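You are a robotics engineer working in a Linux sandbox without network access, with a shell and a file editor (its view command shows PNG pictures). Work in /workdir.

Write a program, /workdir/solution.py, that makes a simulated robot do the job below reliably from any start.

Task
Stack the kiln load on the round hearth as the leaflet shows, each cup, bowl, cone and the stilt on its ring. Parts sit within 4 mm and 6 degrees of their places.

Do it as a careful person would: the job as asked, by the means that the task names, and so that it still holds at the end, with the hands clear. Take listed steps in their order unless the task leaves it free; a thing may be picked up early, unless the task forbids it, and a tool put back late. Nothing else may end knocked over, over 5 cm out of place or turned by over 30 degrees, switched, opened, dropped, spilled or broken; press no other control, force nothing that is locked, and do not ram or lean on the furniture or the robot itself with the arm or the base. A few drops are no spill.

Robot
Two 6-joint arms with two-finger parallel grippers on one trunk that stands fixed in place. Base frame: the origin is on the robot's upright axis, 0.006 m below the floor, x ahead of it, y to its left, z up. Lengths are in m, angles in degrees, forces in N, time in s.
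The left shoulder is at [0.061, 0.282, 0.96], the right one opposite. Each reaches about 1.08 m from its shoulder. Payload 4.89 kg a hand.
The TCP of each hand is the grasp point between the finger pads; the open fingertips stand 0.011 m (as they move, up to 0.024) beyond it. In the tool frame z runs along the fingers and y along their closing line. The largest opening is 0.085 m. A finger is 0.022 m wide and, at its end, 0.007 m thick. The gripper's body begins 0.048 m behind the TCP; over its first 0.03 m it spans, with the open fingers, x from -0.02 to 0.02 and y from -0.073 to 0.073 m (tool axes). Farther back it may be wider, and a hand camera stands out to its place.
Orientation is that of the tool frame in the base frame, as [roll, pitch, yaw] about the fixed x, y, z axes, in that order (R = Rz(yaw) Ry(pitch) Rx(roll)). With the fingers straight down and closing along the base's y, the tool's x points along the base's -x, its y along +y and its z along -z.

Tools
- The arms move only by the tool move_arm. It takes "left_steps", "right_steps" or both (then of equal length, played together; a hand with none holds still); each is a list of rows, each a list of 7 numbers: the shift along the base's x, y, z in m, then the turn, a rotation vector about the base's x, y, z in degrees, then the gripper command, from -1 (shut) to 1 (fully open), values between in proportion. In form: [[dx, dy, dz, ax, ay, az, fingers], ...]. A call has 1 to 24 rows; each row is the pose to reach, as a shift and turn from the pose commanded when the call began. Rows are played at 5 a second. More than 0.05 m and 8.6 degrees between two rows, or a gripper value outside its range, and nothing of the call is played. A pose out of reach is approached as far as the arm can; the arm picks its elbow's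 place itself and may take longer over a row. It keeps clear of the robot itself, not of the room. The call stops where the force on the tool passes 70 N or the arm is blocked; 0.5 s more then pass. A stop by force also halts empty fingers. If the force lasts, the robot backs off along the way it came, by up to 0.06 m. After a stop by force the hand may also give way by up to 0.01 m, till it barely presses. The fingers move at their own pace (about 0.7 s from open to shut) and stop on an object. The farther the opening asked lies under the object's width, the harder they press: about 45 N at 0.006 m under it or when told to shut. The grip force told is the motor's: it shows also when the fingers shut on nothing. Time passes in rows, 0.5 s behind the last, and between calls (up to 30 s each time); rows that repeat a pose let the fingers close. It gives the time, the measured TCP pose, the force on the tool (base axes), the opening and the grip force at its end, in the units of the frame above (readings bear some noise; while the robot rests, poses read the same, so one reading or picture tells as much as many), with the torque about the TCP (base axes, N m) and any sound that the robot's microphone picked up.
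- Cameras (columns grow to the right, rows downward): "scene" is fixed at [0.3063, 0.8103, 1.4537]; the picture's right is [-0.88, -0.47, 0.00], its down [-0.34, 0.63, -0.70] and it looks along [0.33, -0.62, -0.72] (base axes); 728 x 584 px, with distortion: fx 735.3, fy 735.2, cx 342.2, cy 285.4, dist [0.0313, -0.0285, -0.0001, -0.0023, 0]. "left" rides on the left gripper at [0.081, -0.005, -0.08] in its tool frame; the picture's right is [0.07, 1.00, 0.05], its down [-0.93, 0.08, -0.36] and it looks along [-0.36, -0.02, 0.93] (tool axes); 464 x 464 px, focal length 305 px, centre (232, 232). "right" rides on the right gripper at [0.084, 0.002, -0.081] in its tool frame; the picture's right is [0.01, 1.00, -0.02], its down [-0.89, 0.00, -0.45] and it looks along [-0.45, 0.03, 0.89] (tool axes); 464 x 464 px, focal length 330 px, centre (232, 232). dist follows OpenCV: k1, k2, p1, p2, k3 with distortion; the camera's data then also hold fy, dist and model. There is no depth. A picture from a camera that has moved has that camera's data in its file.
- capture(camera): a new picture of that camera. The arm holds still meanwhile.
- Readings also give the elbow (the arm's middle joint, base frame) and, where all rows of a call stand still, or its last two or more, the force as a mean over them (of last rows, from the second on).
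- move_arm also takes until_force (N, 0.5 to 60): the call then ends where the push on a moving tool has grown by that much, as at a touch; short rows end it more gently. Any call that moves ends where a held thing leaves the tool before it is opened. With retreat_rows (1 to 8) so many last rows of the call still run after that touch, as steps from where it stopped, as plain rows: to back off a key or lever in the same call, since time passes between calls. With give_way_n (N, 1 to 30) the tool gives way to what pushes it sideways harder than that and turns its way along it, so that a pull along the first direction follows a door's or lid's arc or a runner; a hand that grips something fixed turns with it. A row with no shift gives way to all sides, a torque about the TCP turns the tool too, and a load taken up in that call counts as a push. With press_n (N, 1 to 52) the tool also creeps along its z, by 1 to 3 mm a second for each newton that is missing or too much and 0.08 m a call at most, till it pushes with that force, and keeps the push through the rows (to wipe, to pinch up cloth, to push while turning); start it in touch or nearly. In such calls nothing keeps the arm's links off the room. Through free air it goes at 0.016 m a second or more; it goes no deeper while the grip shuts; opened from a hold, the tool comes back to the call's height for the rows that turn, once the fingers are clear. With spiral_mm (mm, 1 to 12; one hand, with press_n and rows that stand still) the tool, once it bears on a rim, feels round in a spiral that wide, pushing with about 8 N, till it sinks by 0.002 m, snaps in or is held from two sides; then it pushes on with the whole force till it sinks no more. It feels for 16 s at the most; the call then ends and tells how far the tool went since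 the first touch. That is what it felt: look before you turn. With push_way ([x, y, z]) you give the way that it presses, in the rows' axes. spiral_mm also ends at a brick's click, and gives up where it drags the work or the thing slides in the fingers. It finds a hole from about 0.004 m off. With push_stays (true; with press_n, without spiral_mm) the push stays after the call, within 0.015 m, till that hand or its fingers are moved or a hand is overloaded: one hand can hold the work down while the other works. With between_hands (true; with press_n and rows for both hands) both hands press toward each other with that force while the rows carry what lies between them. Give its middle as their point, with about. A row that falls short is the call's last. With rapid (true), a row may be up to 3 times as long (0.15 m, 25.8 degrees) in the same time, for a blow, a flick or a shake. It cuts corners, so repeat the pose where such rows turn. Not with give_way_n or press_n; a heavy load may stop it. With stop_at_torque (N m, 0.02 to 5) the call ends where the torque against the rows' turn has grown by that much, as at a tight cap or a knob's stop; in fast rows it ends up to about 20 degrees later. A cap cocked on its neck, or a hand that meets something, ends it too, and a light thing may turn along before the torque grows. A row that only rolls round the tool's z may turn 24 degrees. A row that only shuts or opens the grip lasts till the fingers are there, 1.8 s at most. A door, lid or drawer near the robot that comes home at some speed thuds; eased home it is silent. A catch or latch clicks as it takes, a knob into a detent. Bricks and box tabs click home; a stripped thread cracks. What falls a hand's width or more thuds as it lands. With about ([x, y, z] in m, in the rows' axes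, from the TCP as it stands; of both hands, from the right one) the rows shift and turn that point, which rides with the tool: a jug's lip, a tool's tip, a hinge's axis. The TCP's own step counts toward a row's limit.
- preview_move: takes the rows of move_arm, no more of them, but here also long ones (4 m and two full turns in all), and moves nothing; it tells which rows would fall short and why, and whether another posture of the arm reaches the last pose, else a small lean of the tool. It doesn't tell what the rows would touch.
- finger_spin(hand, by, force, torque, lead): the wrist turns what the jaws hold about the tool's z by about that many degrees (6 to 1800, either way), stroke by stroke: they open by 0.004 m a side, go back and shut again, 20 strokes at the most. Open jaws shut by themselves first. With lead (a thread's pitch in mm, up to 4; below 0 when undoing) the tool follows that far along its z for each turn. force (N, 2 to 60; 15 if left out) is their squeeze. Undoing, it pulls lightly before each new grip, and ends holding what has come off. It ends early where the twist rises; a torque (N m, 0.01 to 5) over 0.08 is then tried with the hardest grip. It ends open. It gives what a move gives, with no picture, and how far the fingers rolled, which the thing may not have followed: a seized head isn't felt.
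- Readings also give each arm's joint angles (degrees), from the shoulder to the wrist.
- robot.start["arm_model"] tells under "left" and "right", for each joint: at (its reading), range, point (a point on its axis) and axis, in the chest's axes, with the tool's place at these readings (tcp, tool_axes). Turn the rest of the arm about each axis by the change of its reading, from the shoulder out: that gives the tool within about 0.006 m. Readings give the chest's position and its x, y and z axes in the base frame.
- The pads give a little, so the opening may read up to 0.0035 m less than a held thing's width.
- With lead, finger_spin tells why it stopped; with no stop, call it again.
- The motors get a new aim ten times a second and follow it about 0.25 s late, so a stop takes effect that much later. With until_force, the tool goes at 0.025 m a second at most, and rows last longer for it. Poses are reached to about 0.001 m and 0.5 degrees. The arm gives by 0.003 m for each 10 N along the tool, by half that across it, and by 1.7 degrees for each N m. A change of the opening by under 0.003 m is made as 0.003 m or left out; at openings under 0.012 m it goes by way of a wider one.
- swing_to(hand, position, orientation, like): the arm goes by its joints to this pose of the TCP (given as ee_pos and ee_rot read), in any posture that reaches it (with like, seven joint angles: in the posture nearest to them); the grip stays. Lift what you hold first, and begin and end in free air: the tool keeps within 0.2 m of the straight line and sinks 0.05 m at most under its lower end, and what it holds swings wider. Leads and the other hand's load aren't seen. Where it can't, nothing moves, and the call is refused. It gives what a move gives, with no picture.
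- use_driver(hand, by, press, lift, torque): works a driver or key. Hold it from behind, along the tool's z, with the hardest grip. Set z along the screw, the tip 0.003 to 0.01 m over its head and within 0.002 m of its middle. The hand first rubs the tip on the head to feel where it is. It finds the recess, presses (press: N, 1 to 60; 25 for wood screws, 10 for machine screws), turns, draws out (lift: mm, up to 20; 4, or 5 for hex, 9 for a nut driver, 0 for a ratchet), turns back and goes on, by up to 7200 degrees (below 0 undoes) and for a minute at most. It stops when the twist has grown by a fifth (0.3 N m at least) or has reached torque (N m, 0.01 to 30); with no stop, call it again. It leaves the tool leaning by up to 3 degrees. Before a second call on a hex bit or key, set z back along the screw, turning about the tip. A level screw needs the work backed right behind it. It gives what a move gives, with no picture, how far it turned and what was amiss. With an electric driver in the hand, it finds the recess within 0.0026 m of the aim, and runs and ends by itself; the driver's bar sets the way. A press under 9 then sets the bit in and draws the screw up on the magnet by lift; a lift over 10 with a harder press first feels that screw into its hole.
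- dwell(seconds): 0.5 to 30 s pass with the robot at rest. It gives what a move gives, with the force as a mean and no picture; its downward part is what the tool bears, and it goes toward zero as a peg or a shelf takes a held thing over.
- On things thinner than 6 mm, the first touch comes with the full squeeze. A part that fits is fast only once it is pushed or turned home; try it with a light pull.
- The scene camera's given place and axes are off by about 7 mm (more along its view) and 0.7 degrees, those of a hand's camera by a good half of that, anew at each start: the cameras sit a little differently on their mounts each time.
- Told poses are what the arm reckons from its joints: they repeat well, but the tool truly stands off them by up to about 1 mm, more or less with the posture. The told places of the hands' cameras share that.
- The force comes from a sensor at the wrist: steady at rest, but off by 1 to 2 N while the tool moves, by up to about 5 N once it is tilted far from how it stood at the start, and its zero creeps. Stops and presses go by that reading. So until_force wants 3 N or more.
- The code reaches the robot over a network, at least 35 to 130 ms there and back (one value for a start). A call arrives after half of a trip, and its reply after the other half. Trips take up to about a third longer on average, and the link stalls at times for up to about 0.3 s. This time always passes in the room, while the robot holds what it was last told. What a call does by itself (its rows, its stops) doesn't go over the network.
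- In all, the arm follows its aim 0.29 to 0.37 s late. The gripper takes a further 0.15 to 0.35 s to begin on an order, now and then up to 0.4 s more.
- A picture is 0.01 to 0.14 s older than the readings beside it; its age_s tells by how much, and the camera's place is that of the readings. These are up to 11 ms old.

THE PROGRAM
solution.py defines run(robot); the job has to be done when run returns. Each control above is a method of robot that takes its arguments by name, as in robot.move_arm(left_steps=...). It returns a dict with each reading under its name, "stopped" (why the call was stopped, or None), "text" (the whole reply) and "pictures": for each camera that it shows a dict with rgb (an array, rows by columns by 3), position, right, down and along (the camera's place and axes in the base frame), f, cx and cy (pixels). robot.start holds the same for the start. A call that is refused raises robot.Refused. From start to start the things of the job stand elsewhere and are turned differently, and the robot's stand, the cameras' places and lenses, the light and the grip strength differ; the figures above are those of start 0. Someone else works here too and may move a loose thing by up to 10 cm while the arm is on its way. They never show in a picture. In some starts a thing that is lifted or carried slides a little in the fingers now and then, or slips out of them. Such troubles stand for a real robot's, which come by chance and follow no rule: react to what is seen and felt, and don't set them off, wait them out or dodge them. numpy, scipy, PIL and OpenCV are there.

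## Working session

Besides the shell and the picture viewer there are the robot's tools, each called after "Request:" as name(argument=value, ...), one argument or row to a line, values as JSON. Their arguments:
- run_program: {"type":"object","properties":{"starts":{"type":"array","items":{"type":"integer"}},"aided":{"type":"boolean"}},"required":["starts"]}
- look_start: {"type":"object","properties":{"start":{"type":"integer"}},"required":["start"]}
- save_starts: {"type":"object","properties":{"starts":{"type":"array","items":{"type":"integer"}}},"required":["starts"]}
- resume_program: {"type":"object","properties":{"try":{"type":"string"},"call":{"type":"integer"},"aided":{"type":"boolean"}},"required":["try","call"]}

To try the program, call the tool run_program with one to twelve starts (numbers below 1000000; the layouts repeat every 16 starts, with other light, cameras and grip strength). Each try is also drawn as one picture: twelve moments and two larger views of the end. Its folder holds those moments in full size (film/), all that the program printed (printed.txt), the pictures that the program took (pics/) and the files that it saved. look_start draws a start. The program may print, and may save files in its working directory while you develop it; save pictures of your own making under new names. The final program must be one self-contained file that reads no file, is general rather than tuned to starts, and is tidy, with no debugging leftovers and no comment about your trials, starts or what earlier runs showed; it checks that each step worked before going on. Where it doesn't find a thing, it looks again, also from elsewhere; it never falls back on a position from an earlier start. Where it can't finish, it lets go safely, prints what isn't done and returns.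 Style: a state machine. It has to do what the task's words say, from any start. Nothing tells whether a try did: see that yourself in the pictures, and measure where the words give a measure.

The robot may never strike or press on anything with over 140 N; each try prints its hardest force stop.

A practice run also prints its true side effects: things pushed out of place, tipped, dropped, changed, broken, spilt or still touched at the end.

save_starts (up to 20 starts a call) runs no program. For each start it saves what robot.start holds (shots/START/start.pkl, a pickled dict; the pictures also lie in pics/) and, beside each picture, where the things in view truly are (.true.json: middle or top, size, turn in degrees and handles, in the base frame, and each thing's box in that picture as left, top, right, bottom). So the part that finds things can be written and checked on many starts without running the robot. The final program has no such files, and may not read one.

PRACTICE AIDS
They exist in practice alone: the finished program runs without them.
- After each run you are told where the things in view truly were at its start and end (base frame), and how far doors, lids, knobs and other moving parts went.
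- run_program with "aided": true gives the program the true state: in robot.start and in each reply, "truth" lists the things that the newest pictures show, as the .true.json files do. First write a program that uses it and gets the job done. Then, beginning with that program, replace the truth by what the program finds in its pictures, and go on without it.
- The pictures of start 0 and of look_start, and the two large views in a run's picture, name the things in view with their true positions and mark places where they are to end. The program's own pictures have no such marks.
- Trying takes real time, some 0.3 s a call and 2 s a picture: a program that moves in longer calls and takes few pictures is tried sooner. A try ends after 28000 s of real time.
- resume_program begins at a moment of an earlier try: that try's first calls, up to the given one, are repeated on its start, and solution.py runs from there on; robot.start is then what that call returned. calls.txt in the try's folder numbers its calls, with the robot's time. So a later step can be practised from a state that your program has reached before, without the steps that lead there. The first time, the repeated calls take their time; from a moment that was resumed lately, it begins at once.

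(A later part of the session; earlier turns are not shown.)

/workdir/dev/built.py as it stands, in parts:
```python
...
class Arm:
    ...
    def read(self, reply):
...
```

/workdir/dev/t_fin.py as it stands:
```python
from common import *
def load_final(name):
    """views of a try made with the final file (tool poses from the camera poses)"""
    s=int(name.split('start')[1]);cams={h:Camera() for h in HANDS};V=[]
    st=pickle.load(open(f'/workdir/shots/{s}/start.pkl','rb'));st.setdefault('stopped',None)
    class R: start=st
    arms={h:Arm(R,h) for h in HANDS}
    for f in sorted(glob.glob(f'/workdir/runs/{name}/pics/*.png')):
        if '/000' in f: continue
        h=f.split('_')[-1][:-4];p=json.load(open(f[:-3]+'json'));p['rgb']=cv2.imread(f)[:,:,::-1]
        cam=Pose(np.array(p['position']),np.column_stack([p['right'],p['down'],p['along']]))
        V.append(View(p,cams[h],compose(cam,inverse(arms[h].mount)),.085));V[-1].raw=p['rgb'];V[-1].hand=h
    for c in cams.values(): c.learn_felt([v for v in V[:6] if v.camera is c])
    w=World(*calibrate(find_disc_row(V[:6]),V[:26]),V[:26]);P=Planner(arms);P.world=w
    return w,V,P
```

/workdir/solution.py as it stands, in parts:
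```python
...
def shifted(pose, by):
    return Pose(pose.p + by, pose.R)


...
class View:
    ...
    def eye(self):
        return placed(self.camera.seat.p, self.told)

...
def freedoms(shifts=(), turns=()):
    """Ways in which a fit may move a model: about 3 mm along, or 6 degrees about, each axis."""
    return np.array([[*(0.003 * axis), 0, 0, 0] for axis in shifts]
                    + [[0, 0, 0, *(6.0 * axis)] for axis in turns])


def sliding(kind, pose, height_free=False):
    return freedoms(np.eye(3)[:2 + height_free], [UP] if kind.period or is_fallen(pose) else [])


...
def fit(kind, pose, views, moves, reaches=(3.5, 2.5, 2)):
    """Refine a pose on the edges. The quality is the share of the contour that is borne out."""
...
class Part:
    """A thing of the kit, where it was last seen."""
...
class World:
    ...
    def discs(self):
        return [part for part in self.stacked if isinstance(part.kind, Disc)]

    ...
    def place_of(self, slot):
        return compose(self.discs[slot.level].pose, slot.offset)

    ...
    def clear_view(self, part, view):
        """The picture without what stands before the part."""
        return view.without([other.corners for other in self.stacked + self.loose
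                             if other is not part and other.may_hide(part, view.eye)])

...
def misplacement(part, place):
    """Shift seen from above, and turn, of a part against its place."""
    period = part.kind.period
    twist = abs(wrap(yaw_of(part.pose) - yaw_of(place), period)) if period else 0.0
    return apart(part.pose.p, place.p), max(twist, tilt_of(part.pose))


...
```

```bash
cd /workdir && md5sum solution.py && wc -l solution.py && python3 -m py_compile solution.py && echo ok; grep -n -E "open\(|imwrite|\.save\(|pickle|truth|np\.load" solution.py | head; sed -n 1,40p solution.py; echo ----; cat dev/t_ver.py; ls; ls tries 2>/dev/null | tail -20
```

```text
3766bd97dbbc0df6cdd1dadf14a0d569  solution.py
2366 solution.py
ok
"""Stack the kiln load on the round hearth in the order of the leaflet.

On the hearth:       a cone, three cups and three tall props, then a shelf.
On the lower shelf:  a cone, three bowls and three short props, then a shelf.
On the upper shelf:  the stilt, and the pot on it.

The hands' cameras survey the bench. Models of the parts, fitted to the edges in the
pictures, give the size of the kit, the seats of the cameras and the place of each part.
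The state machine in Job then moves one part at a time: it looks before it grasps, lowers
by touch and measures the result. A part that has been moved or has slipped out is sought,
stood up if need be, and placed again.

Lengths are in metres, angles in degrees, forces in newtons.
"""

import copy
import math
from collections import Counter, namedtuple
from enum import Enum, auto
from functools import lru_cache
from itertools import combinations, product

import cv2
import numpy as np
from scipy.optimize import least_squares
from scipy.spatial.transform import Rotation

# --------------------------------------------------------------------------
# Geometry
# --------------------------------------------------------------------------

HANDS = ("left", "right")
SIDE = {"left": 1.0, "right": -1.0}
OTHER = {"left": "right", "right": "left"}
UP = np.array([0.0, 0.0, 1.0])

Pose = namedtuple("Pose", "p R")


def norm(v):
----
from t_fin import *
# true end places (mm) of cups, bowls, cones, shelves, pot; then true yaw of shelves and stilt
T={4163:([825,-212,912,-192,876,-227,827,-213,912,-191,875,-228,876,-228],[-107,-107,133]),
20003:([826,-214,911,-193,876,-226,827,-212,913,-191,876,-225,877,-226],[-106,-106,133]),
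21029:([875,195,943,126,929,179,942,124,875,194,930,179,929,179],[-106,14,-107]),
22006:([839,-89,808,-131,840,-90,808,-131],[-96,-96,-96]),
23016:([801,-137,892,-134,847,-161,847,-162,800,-135,892,-133],[-118,-118,-119]),
24010:([880,9,901,-33,949,-35,881,10],[-153,-33,-34]),
25009:([914,22,819,50,873,63,820,49,914,23,874,64,872,63],[-75,-75,45]),
26002:([922,-113,921,-65,921,-114,922,-64,923,-64],[-120,-120,120]),
27022:([822,-55,736,-16,768,-62,737,-16,821,-55,768,-60],[-145,-144,-24]),
28011:([940,-110,984,-153,879,-128,953,-50,939,-111,880,-129,983,-154],[166,-74,47,-73]),
29007:([834,-145,837,-88,834,-146,838,-89,835,-146],[177,-63,-65]),
30000:([809,153,865,129,810,151,864,130],[-113,-113,7]),
31005:([856,15,889,-31,858,14,890,-32],[-145,-26,-145])}
for s in eval(sys.argv[1]):
    w,V,P=load_final(('020' if s==4163 else '021')+f'_start{s}');V=V[26:]
    ideal=np.array([placed(sl.offset.p,w.hearth.pose) for sl in w.slots])
    te=max(apart(ideal[:,:2],p).min() for p in np.reshape(T[s][0],(-1,2))/1e3);ty=max(abs(wrap(y-30-yaw_of(w.hearth.pose),120)) for y in T[s][1])
    w.loose=[];E=[];shots=[]
    def drift(v):
        disc=w.discs[-1]
        if not in_sight(disc.kind,disc.pose,v,0.3): return None
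        try: d=w.drift(v)
        except Setback: return None
        return d if d.any() else None
    for group in (w.slots[:7],w.slots[7:15],w.slots[15:17],w.slots[17:]):
        for sl in group:
            p=sl.part=Part(sl.kind,w.place_of(sl))
            if isinstance(p.kind,Disc): continue
            R=[]
            for v in V:
                d=drift(v) if in_sight(p.kind,p.pose,v,0.4) else None
                if d is not None:
                    r=fit(p.kind,shifted(p.pose,d),[w.clear_view(p,v)],sliding(p.kind,p.pose),(5,3.5,2.5,2))
                    R.append((r.quality,*misplacement(Part(p.kind,shifted(r.pose,-d)),p.pose)))
            good=np.array([r for r in R if r[0]>0.6] or [(0,9,999)])
            E.append((p.kind.name,good[:,0].max(),np.median(good[:,1]),np.median(good[:,2])))
        parts=[sl.part for sl in group if isinstance(sl.kind,Kind)]
        v=max((v for v in V if drift(v) is not None),key=lambda v:np.mean([fit(p.kind,p.pose,[w.clear_view(p,v)],sliding(p.kind,p.pose)).quality for p in parts]));V=V[V.index(v):]
        c=v.project(w.discs[-1].pose.p+UP*.02);z=170/(2.7*w.discs[-1].kind.radius/pixel_size(w.discs[-1].pose,[v]))
        shots.append(cv2.warpAffine(v.raw[:,:,::-1].copy(),np.array([[z,0,85-z*c[0]],[0,z,85-z*c[1]]]),(170,170),flags=cv2.INTER_AREA))
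    cv2.imwrite(f'/tmp/v{s}.png',np.hstack(shots))
    q,m,a=min(E,key=lambda e:e[1]),max(E,key=lambda e:e[2]),max(E,key=lambda e:e[3])
    print(s,'truth %.1f mm %.1f deg | %d parts, least fit %.2f (%s), worst %.1f mm (%s) %.1f deg (%s)'%(te*1e3,ty,len(E),q[1],q[0],1e3*m[2],m[0],a[3],a[0]),flush=True)
    del w,V,P,v
__pycache__
dev
dev_bak012
pics
runs
shots
solution.py
start0
```

```bash
cd /workdir/dev && python3 - <<'E'
s=open('t_ver.py').read()
s=s.replace("    q,m,a=min(E","    print('  unmeasured:',[e[0] for e in E if e[1]==0]);E=[e for e in E if e[1]>0]\n    q,m,a=min(E")
open('t_ver2.py','w').write(s)
E
for s in 24010 28011 31005 26002; do timeout 500 python3 t_ver2.py "[$s]" > /tmp/ver_$s.txt 2>&1 & done; wait; cat /tmp/ver_24010.txt /tmp/ver_28011.txt /tmp/ver_31005.txt /tmp/ver_26002.txt
python3 - <<'E'
import cv2,numpy as np
S=[20003,21029,22006,23016,24010,25009,26002,27022,28011,29007,30000,31005]
I=[]
for s in S:
    i=cv2.imread(f'/tmp/v{s}.png'); cv2.putText(i,str(s),(2,14),0,0.5,(0,255,255),1); I.append(i)
cv2.imwrite('/tmp/vall.png',np.vstack([np.hstack(I[k:k+2]) for k in range(0,12,2)]))
E
for d in /workdir/runs/021_start*; do echo $d $(tail -n 2 $d/printed.txt | tr '\n' '|'); done
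```

```text
  unmeasured: ['stilt']
24010 truth 1.3 mm 0.6 deg | 15 parts, least fit 0.81 (short prop), worst 1.3 mm (short prop) 1.6 deg (cone)
  unmeasured: ['stilt', 'pot']
28011 truth 2.5 mm 0.5 deg | 14 parts, least fit 0.86 (bowl), worst 1.6 mm (short prop) 0.9 deg (cone)
  unmeasured: ['stilt', 'pot']
31005 truth 1.8 mm 0.6 deg | 14 parts, least fit 0.82 (bowl), worst 2.2 mm (cone) 2.2 deg (cone)
  unmeasured: ['pot']
26002 truth 1.3 mm 0.2 deg | 15 parts, least fit 0.82 (short prop), worst 2.1 mm (short prop) 1.4 deg (cone)
/workdir/runs/021_start20003 SET_DOWN: the stilt meets something above its place|The kiln load is stacked.|
/workdir/runs/021_start21029 The kiln load is stacked.|
/workdir/runs/021_start22006 The kiln load is stacked.|
/workdir/runs/021_start23016 The kiln load is stacked.|
/workdir/runs/021_start24010 The kiln load is stacked.|
/workdir/runs/021_start25009 The kiln load is stacked.|
/workdir/runs/021_start26002 The kiln load is stacked.|
/workdir/runs/021_start27022 The kiln load is stacked.|
/workdir/runs/021_start28011 The kiln load is stacked.|
/workdir/runs/021_start29007 The kiln load is stacked.|
/workdir/runs/021_start30000 The kiln load is stacked.|
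/workdir/runs/021_start31005 The kiln load is stacked.|
```

View /tmp/vall.png

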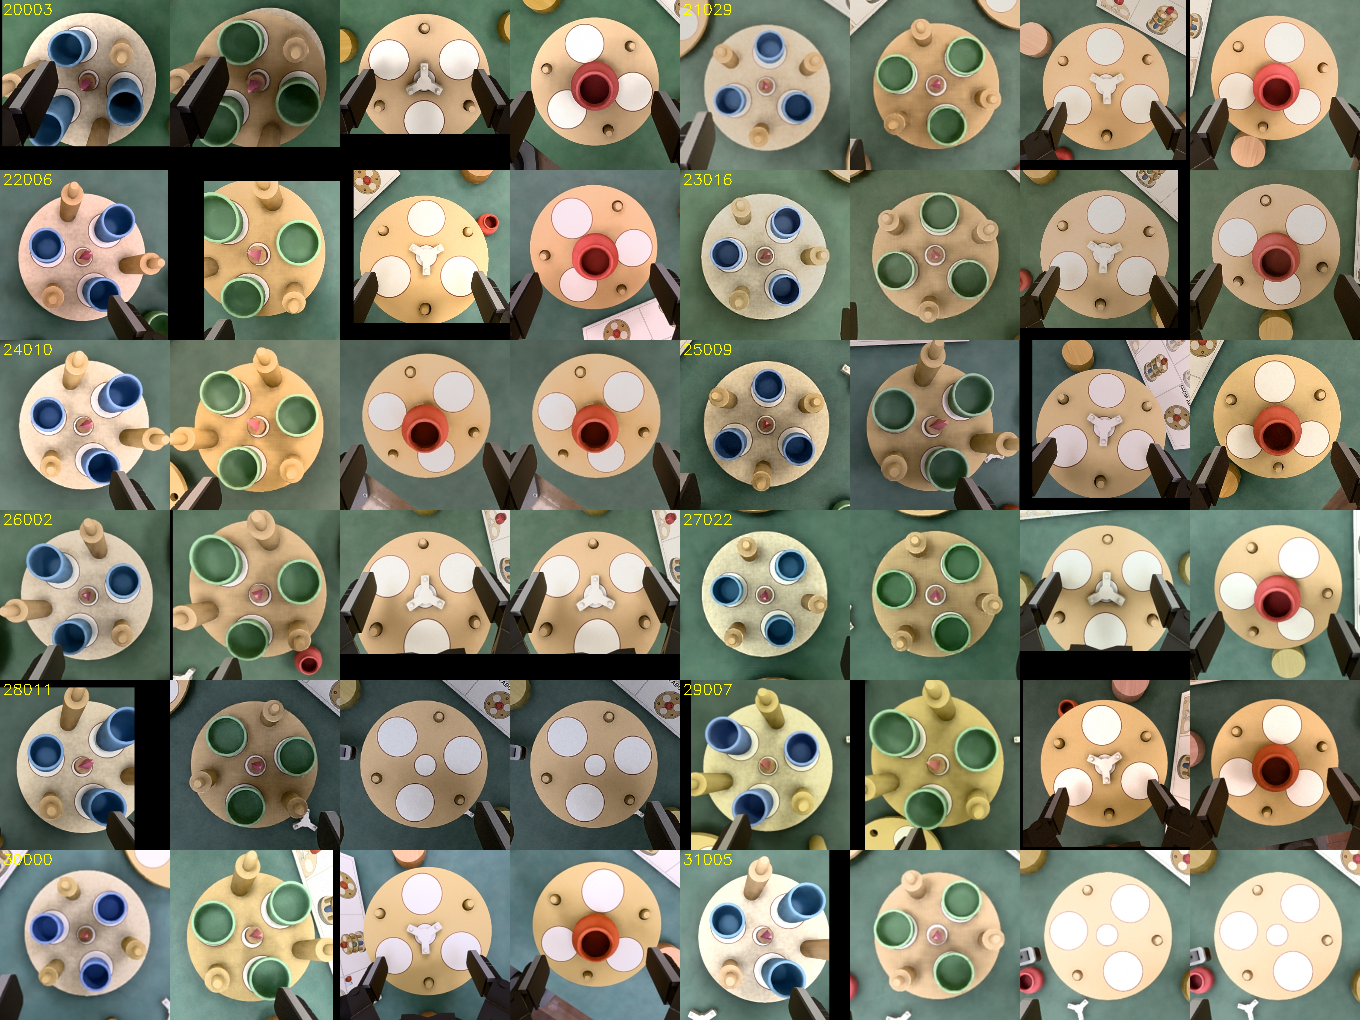

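```bash
cd /workdir && python3 - <<'E'
import cv2,numpy as np,glob
rows=[]
for s in (24010,26002,28011,31005):
    F=sorted(glob.glob(f'runs/021_start{s}/pics/*.png')+glob.glob(f'runs/021_start{s}/pics/*.jpg'))
    print(s,len(F),[f.split('/')[-1] for f in F[-7:]])
    r=[cv2.resize(cv2.imread(f),(230,230),interpolation=cv2.INTER_AREA) for f in F[-7:]]
    cv2.putText(r[0],str(s),(2,14),0,0.5,(0,255,255),1)
    rows.append(np.hstack(r))
cv2.imwrite('/tmp/last4.png',np.vstack(rows))
E
ls runs/021_start28011 runs/021_start28011/film; cat dev/t_fin.py; grep -n "def drift" -A28 solution.py
```

```text
24010 106 ['433_right.png', '437_right.png', '444_right.png', '447_right.png', '450_right.png', '454_right.png', '462_right.png']
26002 113 ['450_right.png', '454_right.png', '461_right.png', '464_right.png', '467_right.png', '471_right.png', '478_right.png']
28011 110 ['424_right.png', '429_right.png', '436_right.png', '438_right.png', '441_right.png', '445_right.png', '453_right.png']
31005 110 ['456_left.png', '460_left.png', '467_left.png', '473_right.png', '476_right.png', '480_right.png', '487_right.png']
runs/021_start28011:
calls.txt
film
film.png
pics
printed.txt
solution.py

runs/021_start28011/film:
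00_0s.png
01_27s.png
02_73s.png
03_100s.png
04_194s.png
05_241s.png
06_338s.png
07_424s.png
08_528s.png
09_655s.png
10_901s.png
11_1007s.png
from common import *
def load_final(name):
    """views of a try made with the final file (tool poses from the camera poses)"""
    s=int(name.split('start')[1]);cams={h:Camera() for h in HANDS};V=[]
    st=pickle.load(open(f'/workdir/shots/{s}/start.pkl','rb'));st.setdefault('stopped',None)
    class R: start=st
    arms={h:Arm(R,h) for h in HANDS}
    for f in sorted(glob.glob(f'/workdir/runs/{name}/pics/*.png')):
        if '/000' in f: continue
        h=f.split('_')[-1][:-4];p=json.load(open(f[:-3]+'json'));p['rgb']=cv2.imread(f)[:,:,::-1]
        cam=Pose(np.array(p['position']),np.column_stack([p['right'],p['down'],p['along']]))
        V.append(View(p,cams[h],compose(cam,inverse(arms[h].mount)),.085));V[-1].raw=p['rgb'];V[-1].hand=h
    for c in cams.values(): c.learn_felt([v for v in V[:6] if v.camera is c])
    w=World(*calibrate(find_disc_row(V[:6]),V[:26]),V[:26]);P=Planner(arms);P.world=w
    return w,V,P
1238:    def drift(self, view):
1239-        """How far the stack seems shifted in a picture, through the arm's error in that posture."""
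1240-        disc = self.discs[-1]
1241-        seen = fit(disc.kind, disc.pose, [self.clear_view(disc, view)], freedoms(np.eye(3)[:2]), (4, 3, 2))
1242-        if not seen.quality:
1243-            return np.zeros(3)
1244-        if seen.quality < 0.5 or apart(seen.pose.p, disc.pose.p) > 0.004:
1245-            self.stack_lost = True
1246-            raise Setback("the stack is not where it was")
1247-        return seen.pose.p - disc.pose.p
1248-
1249-    def move_stack(self, pose):
1250-        """Take the topmost disc to be at a pose, and all that is stacked to have gone along."""
1251-        old = self.discs[-1].pose
1252-        yaw = yaw_of(old) + wrap(yaw_of(pose) - yaw_of(old), Disc.period)
1253-        change = compose(upright(pose.p, yaw), inverse(old))
1254-        for part in self.stacked:
1255-            part.pose = compose(change, part.pose)
1256-
1257-    def follow_stack(self, views):
1258-        """Find the stack anew by its topmost disc."""
1259-        disc, old = self.discs[-1], self.discs[-1].pose
1260-        self.move_stack(locate(disc.kind, old, views, 0.12, any_yaw=True).pose)
1261-        seen = self.look_for(disc, views, share=0.25)
1262-        self.stack_lost = seen is None or seen.quality < GOOD_FIT
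1263-        self.move_stack(old if self.stack_lost else seen.pose)
1264-
1265-    def unexplained(self, views, feet):
1266-        """The pictures, and the places on a surface, without the known parts that rise above it."""
```

View /tmp/last4.png

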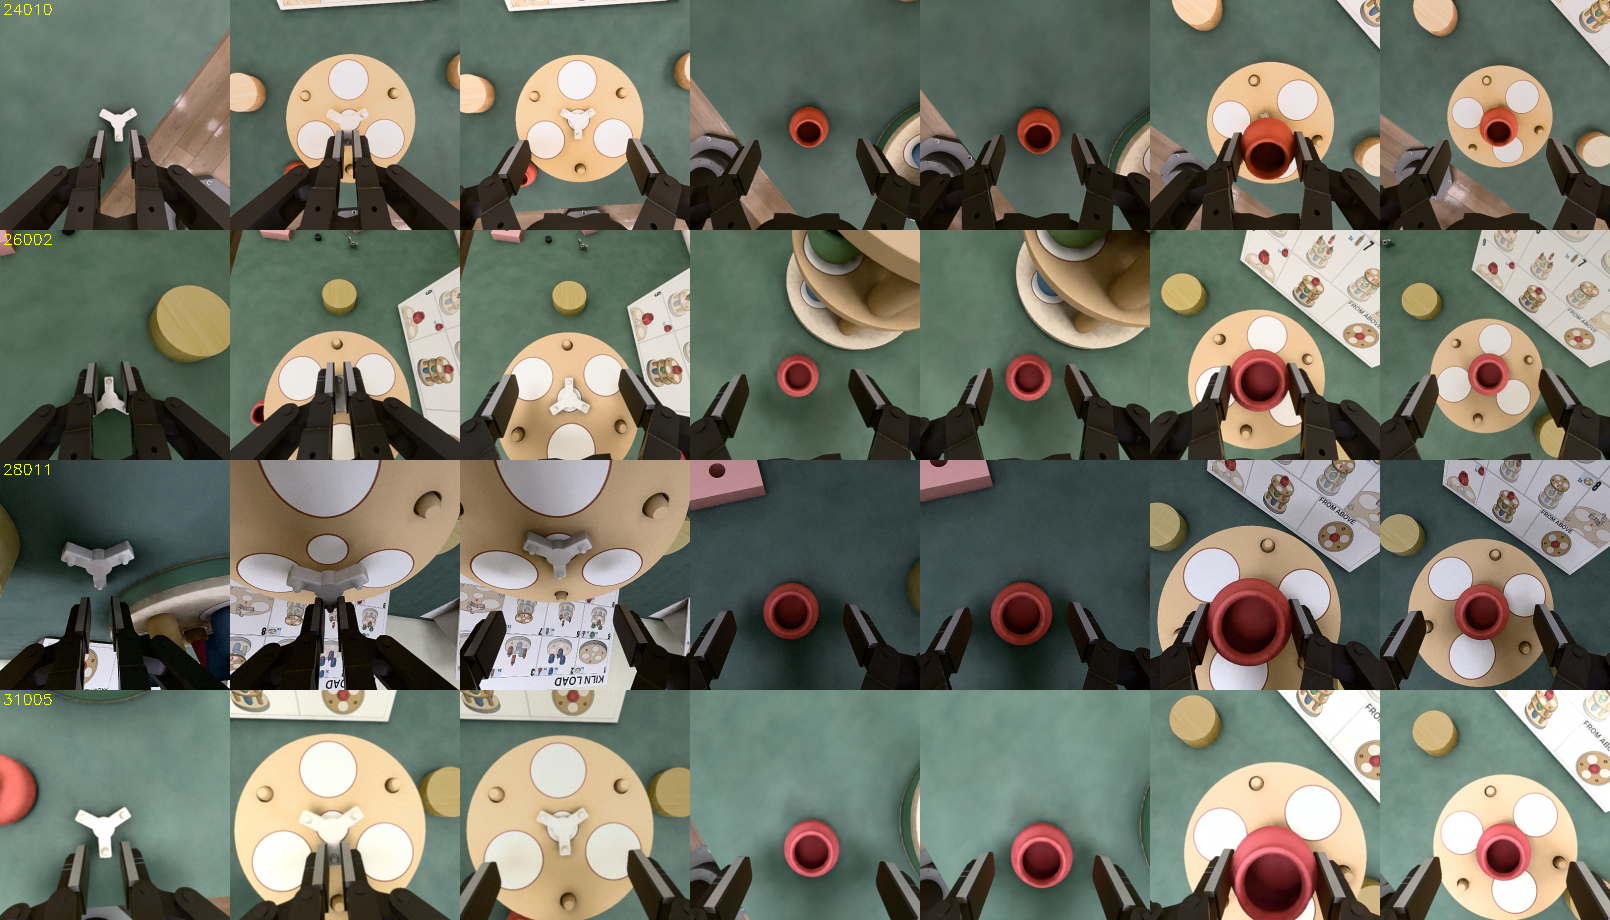

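```bash
cd /workdir/dev && cat > t_ver3.py <<'E'
from t_fin import *
s=int(sys.argv[1])
w,V,P=load_final(f'021_start{s}');w.loose=[]
for sl in w.slots[:16]: sl.part=Part(sl.kind,w.place_of(sl))
for sl,v in ((w.slots[16],V[-5]),(w.slots[17],V[-1])):
    p=sl.part=Part(sl.kind,w.place_of(sl));disc=w.discs[-1]
    seen=fit(disc.kind,disc.pose,[w.clear_view(disc,v)],freedoms(np.eye(3)[:2]),(10,6,4,3,2));d=seen.pose.p-disc.pose.p
    r=fit(p.kind,shifted(p.pose,d),[w.clear_view(p,v)],sliding(p.kind,p.pose),(8,5,3.5,2.5,2))
    m=misplacement(Part(p.kind,shifted(r.pose,-d)),p.pose)
    print(s,p.kind.name,'shelf fit %.2f shift %s mm | part fit %.2f off %.1f mm %.1f deg'%(seen.quality,np.round(d*1e3,1),r.quality,m[0]*1e3,m[1]))
E
for s in 24010 28011 31005 26002; do timeout 500 python3 t_ver3.py $s > /tmp/ver3_$s.txt 2>&1 & done; wait; cat /tmp/ver3_*.txt; cmp /workdir/solution.py /workdir/runs/021_start28011/solution.py && echo same-as-tested
```

```text
24010 stilt shelf fit 0.50 shift [0.7 1.  0. ] mm | part fit 0.89 off 0.7 mm 0.2 deg
24010 pot shelf fit 0.51 shift [-0.3  0.2  0. ] mm | part fit 0.78 off 0.5 mm 0.0 deg
26002 stilt shelf fit 0.58 shift [ 0.3 -0.3  0. ] mm | part fit 0.93 off 0.7 mm 0.6 deg
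26002 pot shelf fit 0.44 shift [ 0.2 -1.5  0. ] mm | part fit 0.72 off 1.3 mm 0.0 deg
28011 stilt shelf fit 0.39 shift [4.2 0.5 0. ] mm | part fit 0.83 off 2.2 mm 0.2 deg
28011 pot shelf fit 0.39 shift [-0.1 -0.9  0. ] mm | part fit 0.55 off 0.2 mm 0.0 deg
31005 stilt shelf fit 0.33 shift [0.7 0.4 0. ] mm | part fit 0.96 off 1.3 mm 0.2 deg
31005 pot shelf fit 0.32 shift [1.2 0.3 0. ] mm | part fit 0.55 off 0.6 mm 0.0 deg
same-as-tested
```

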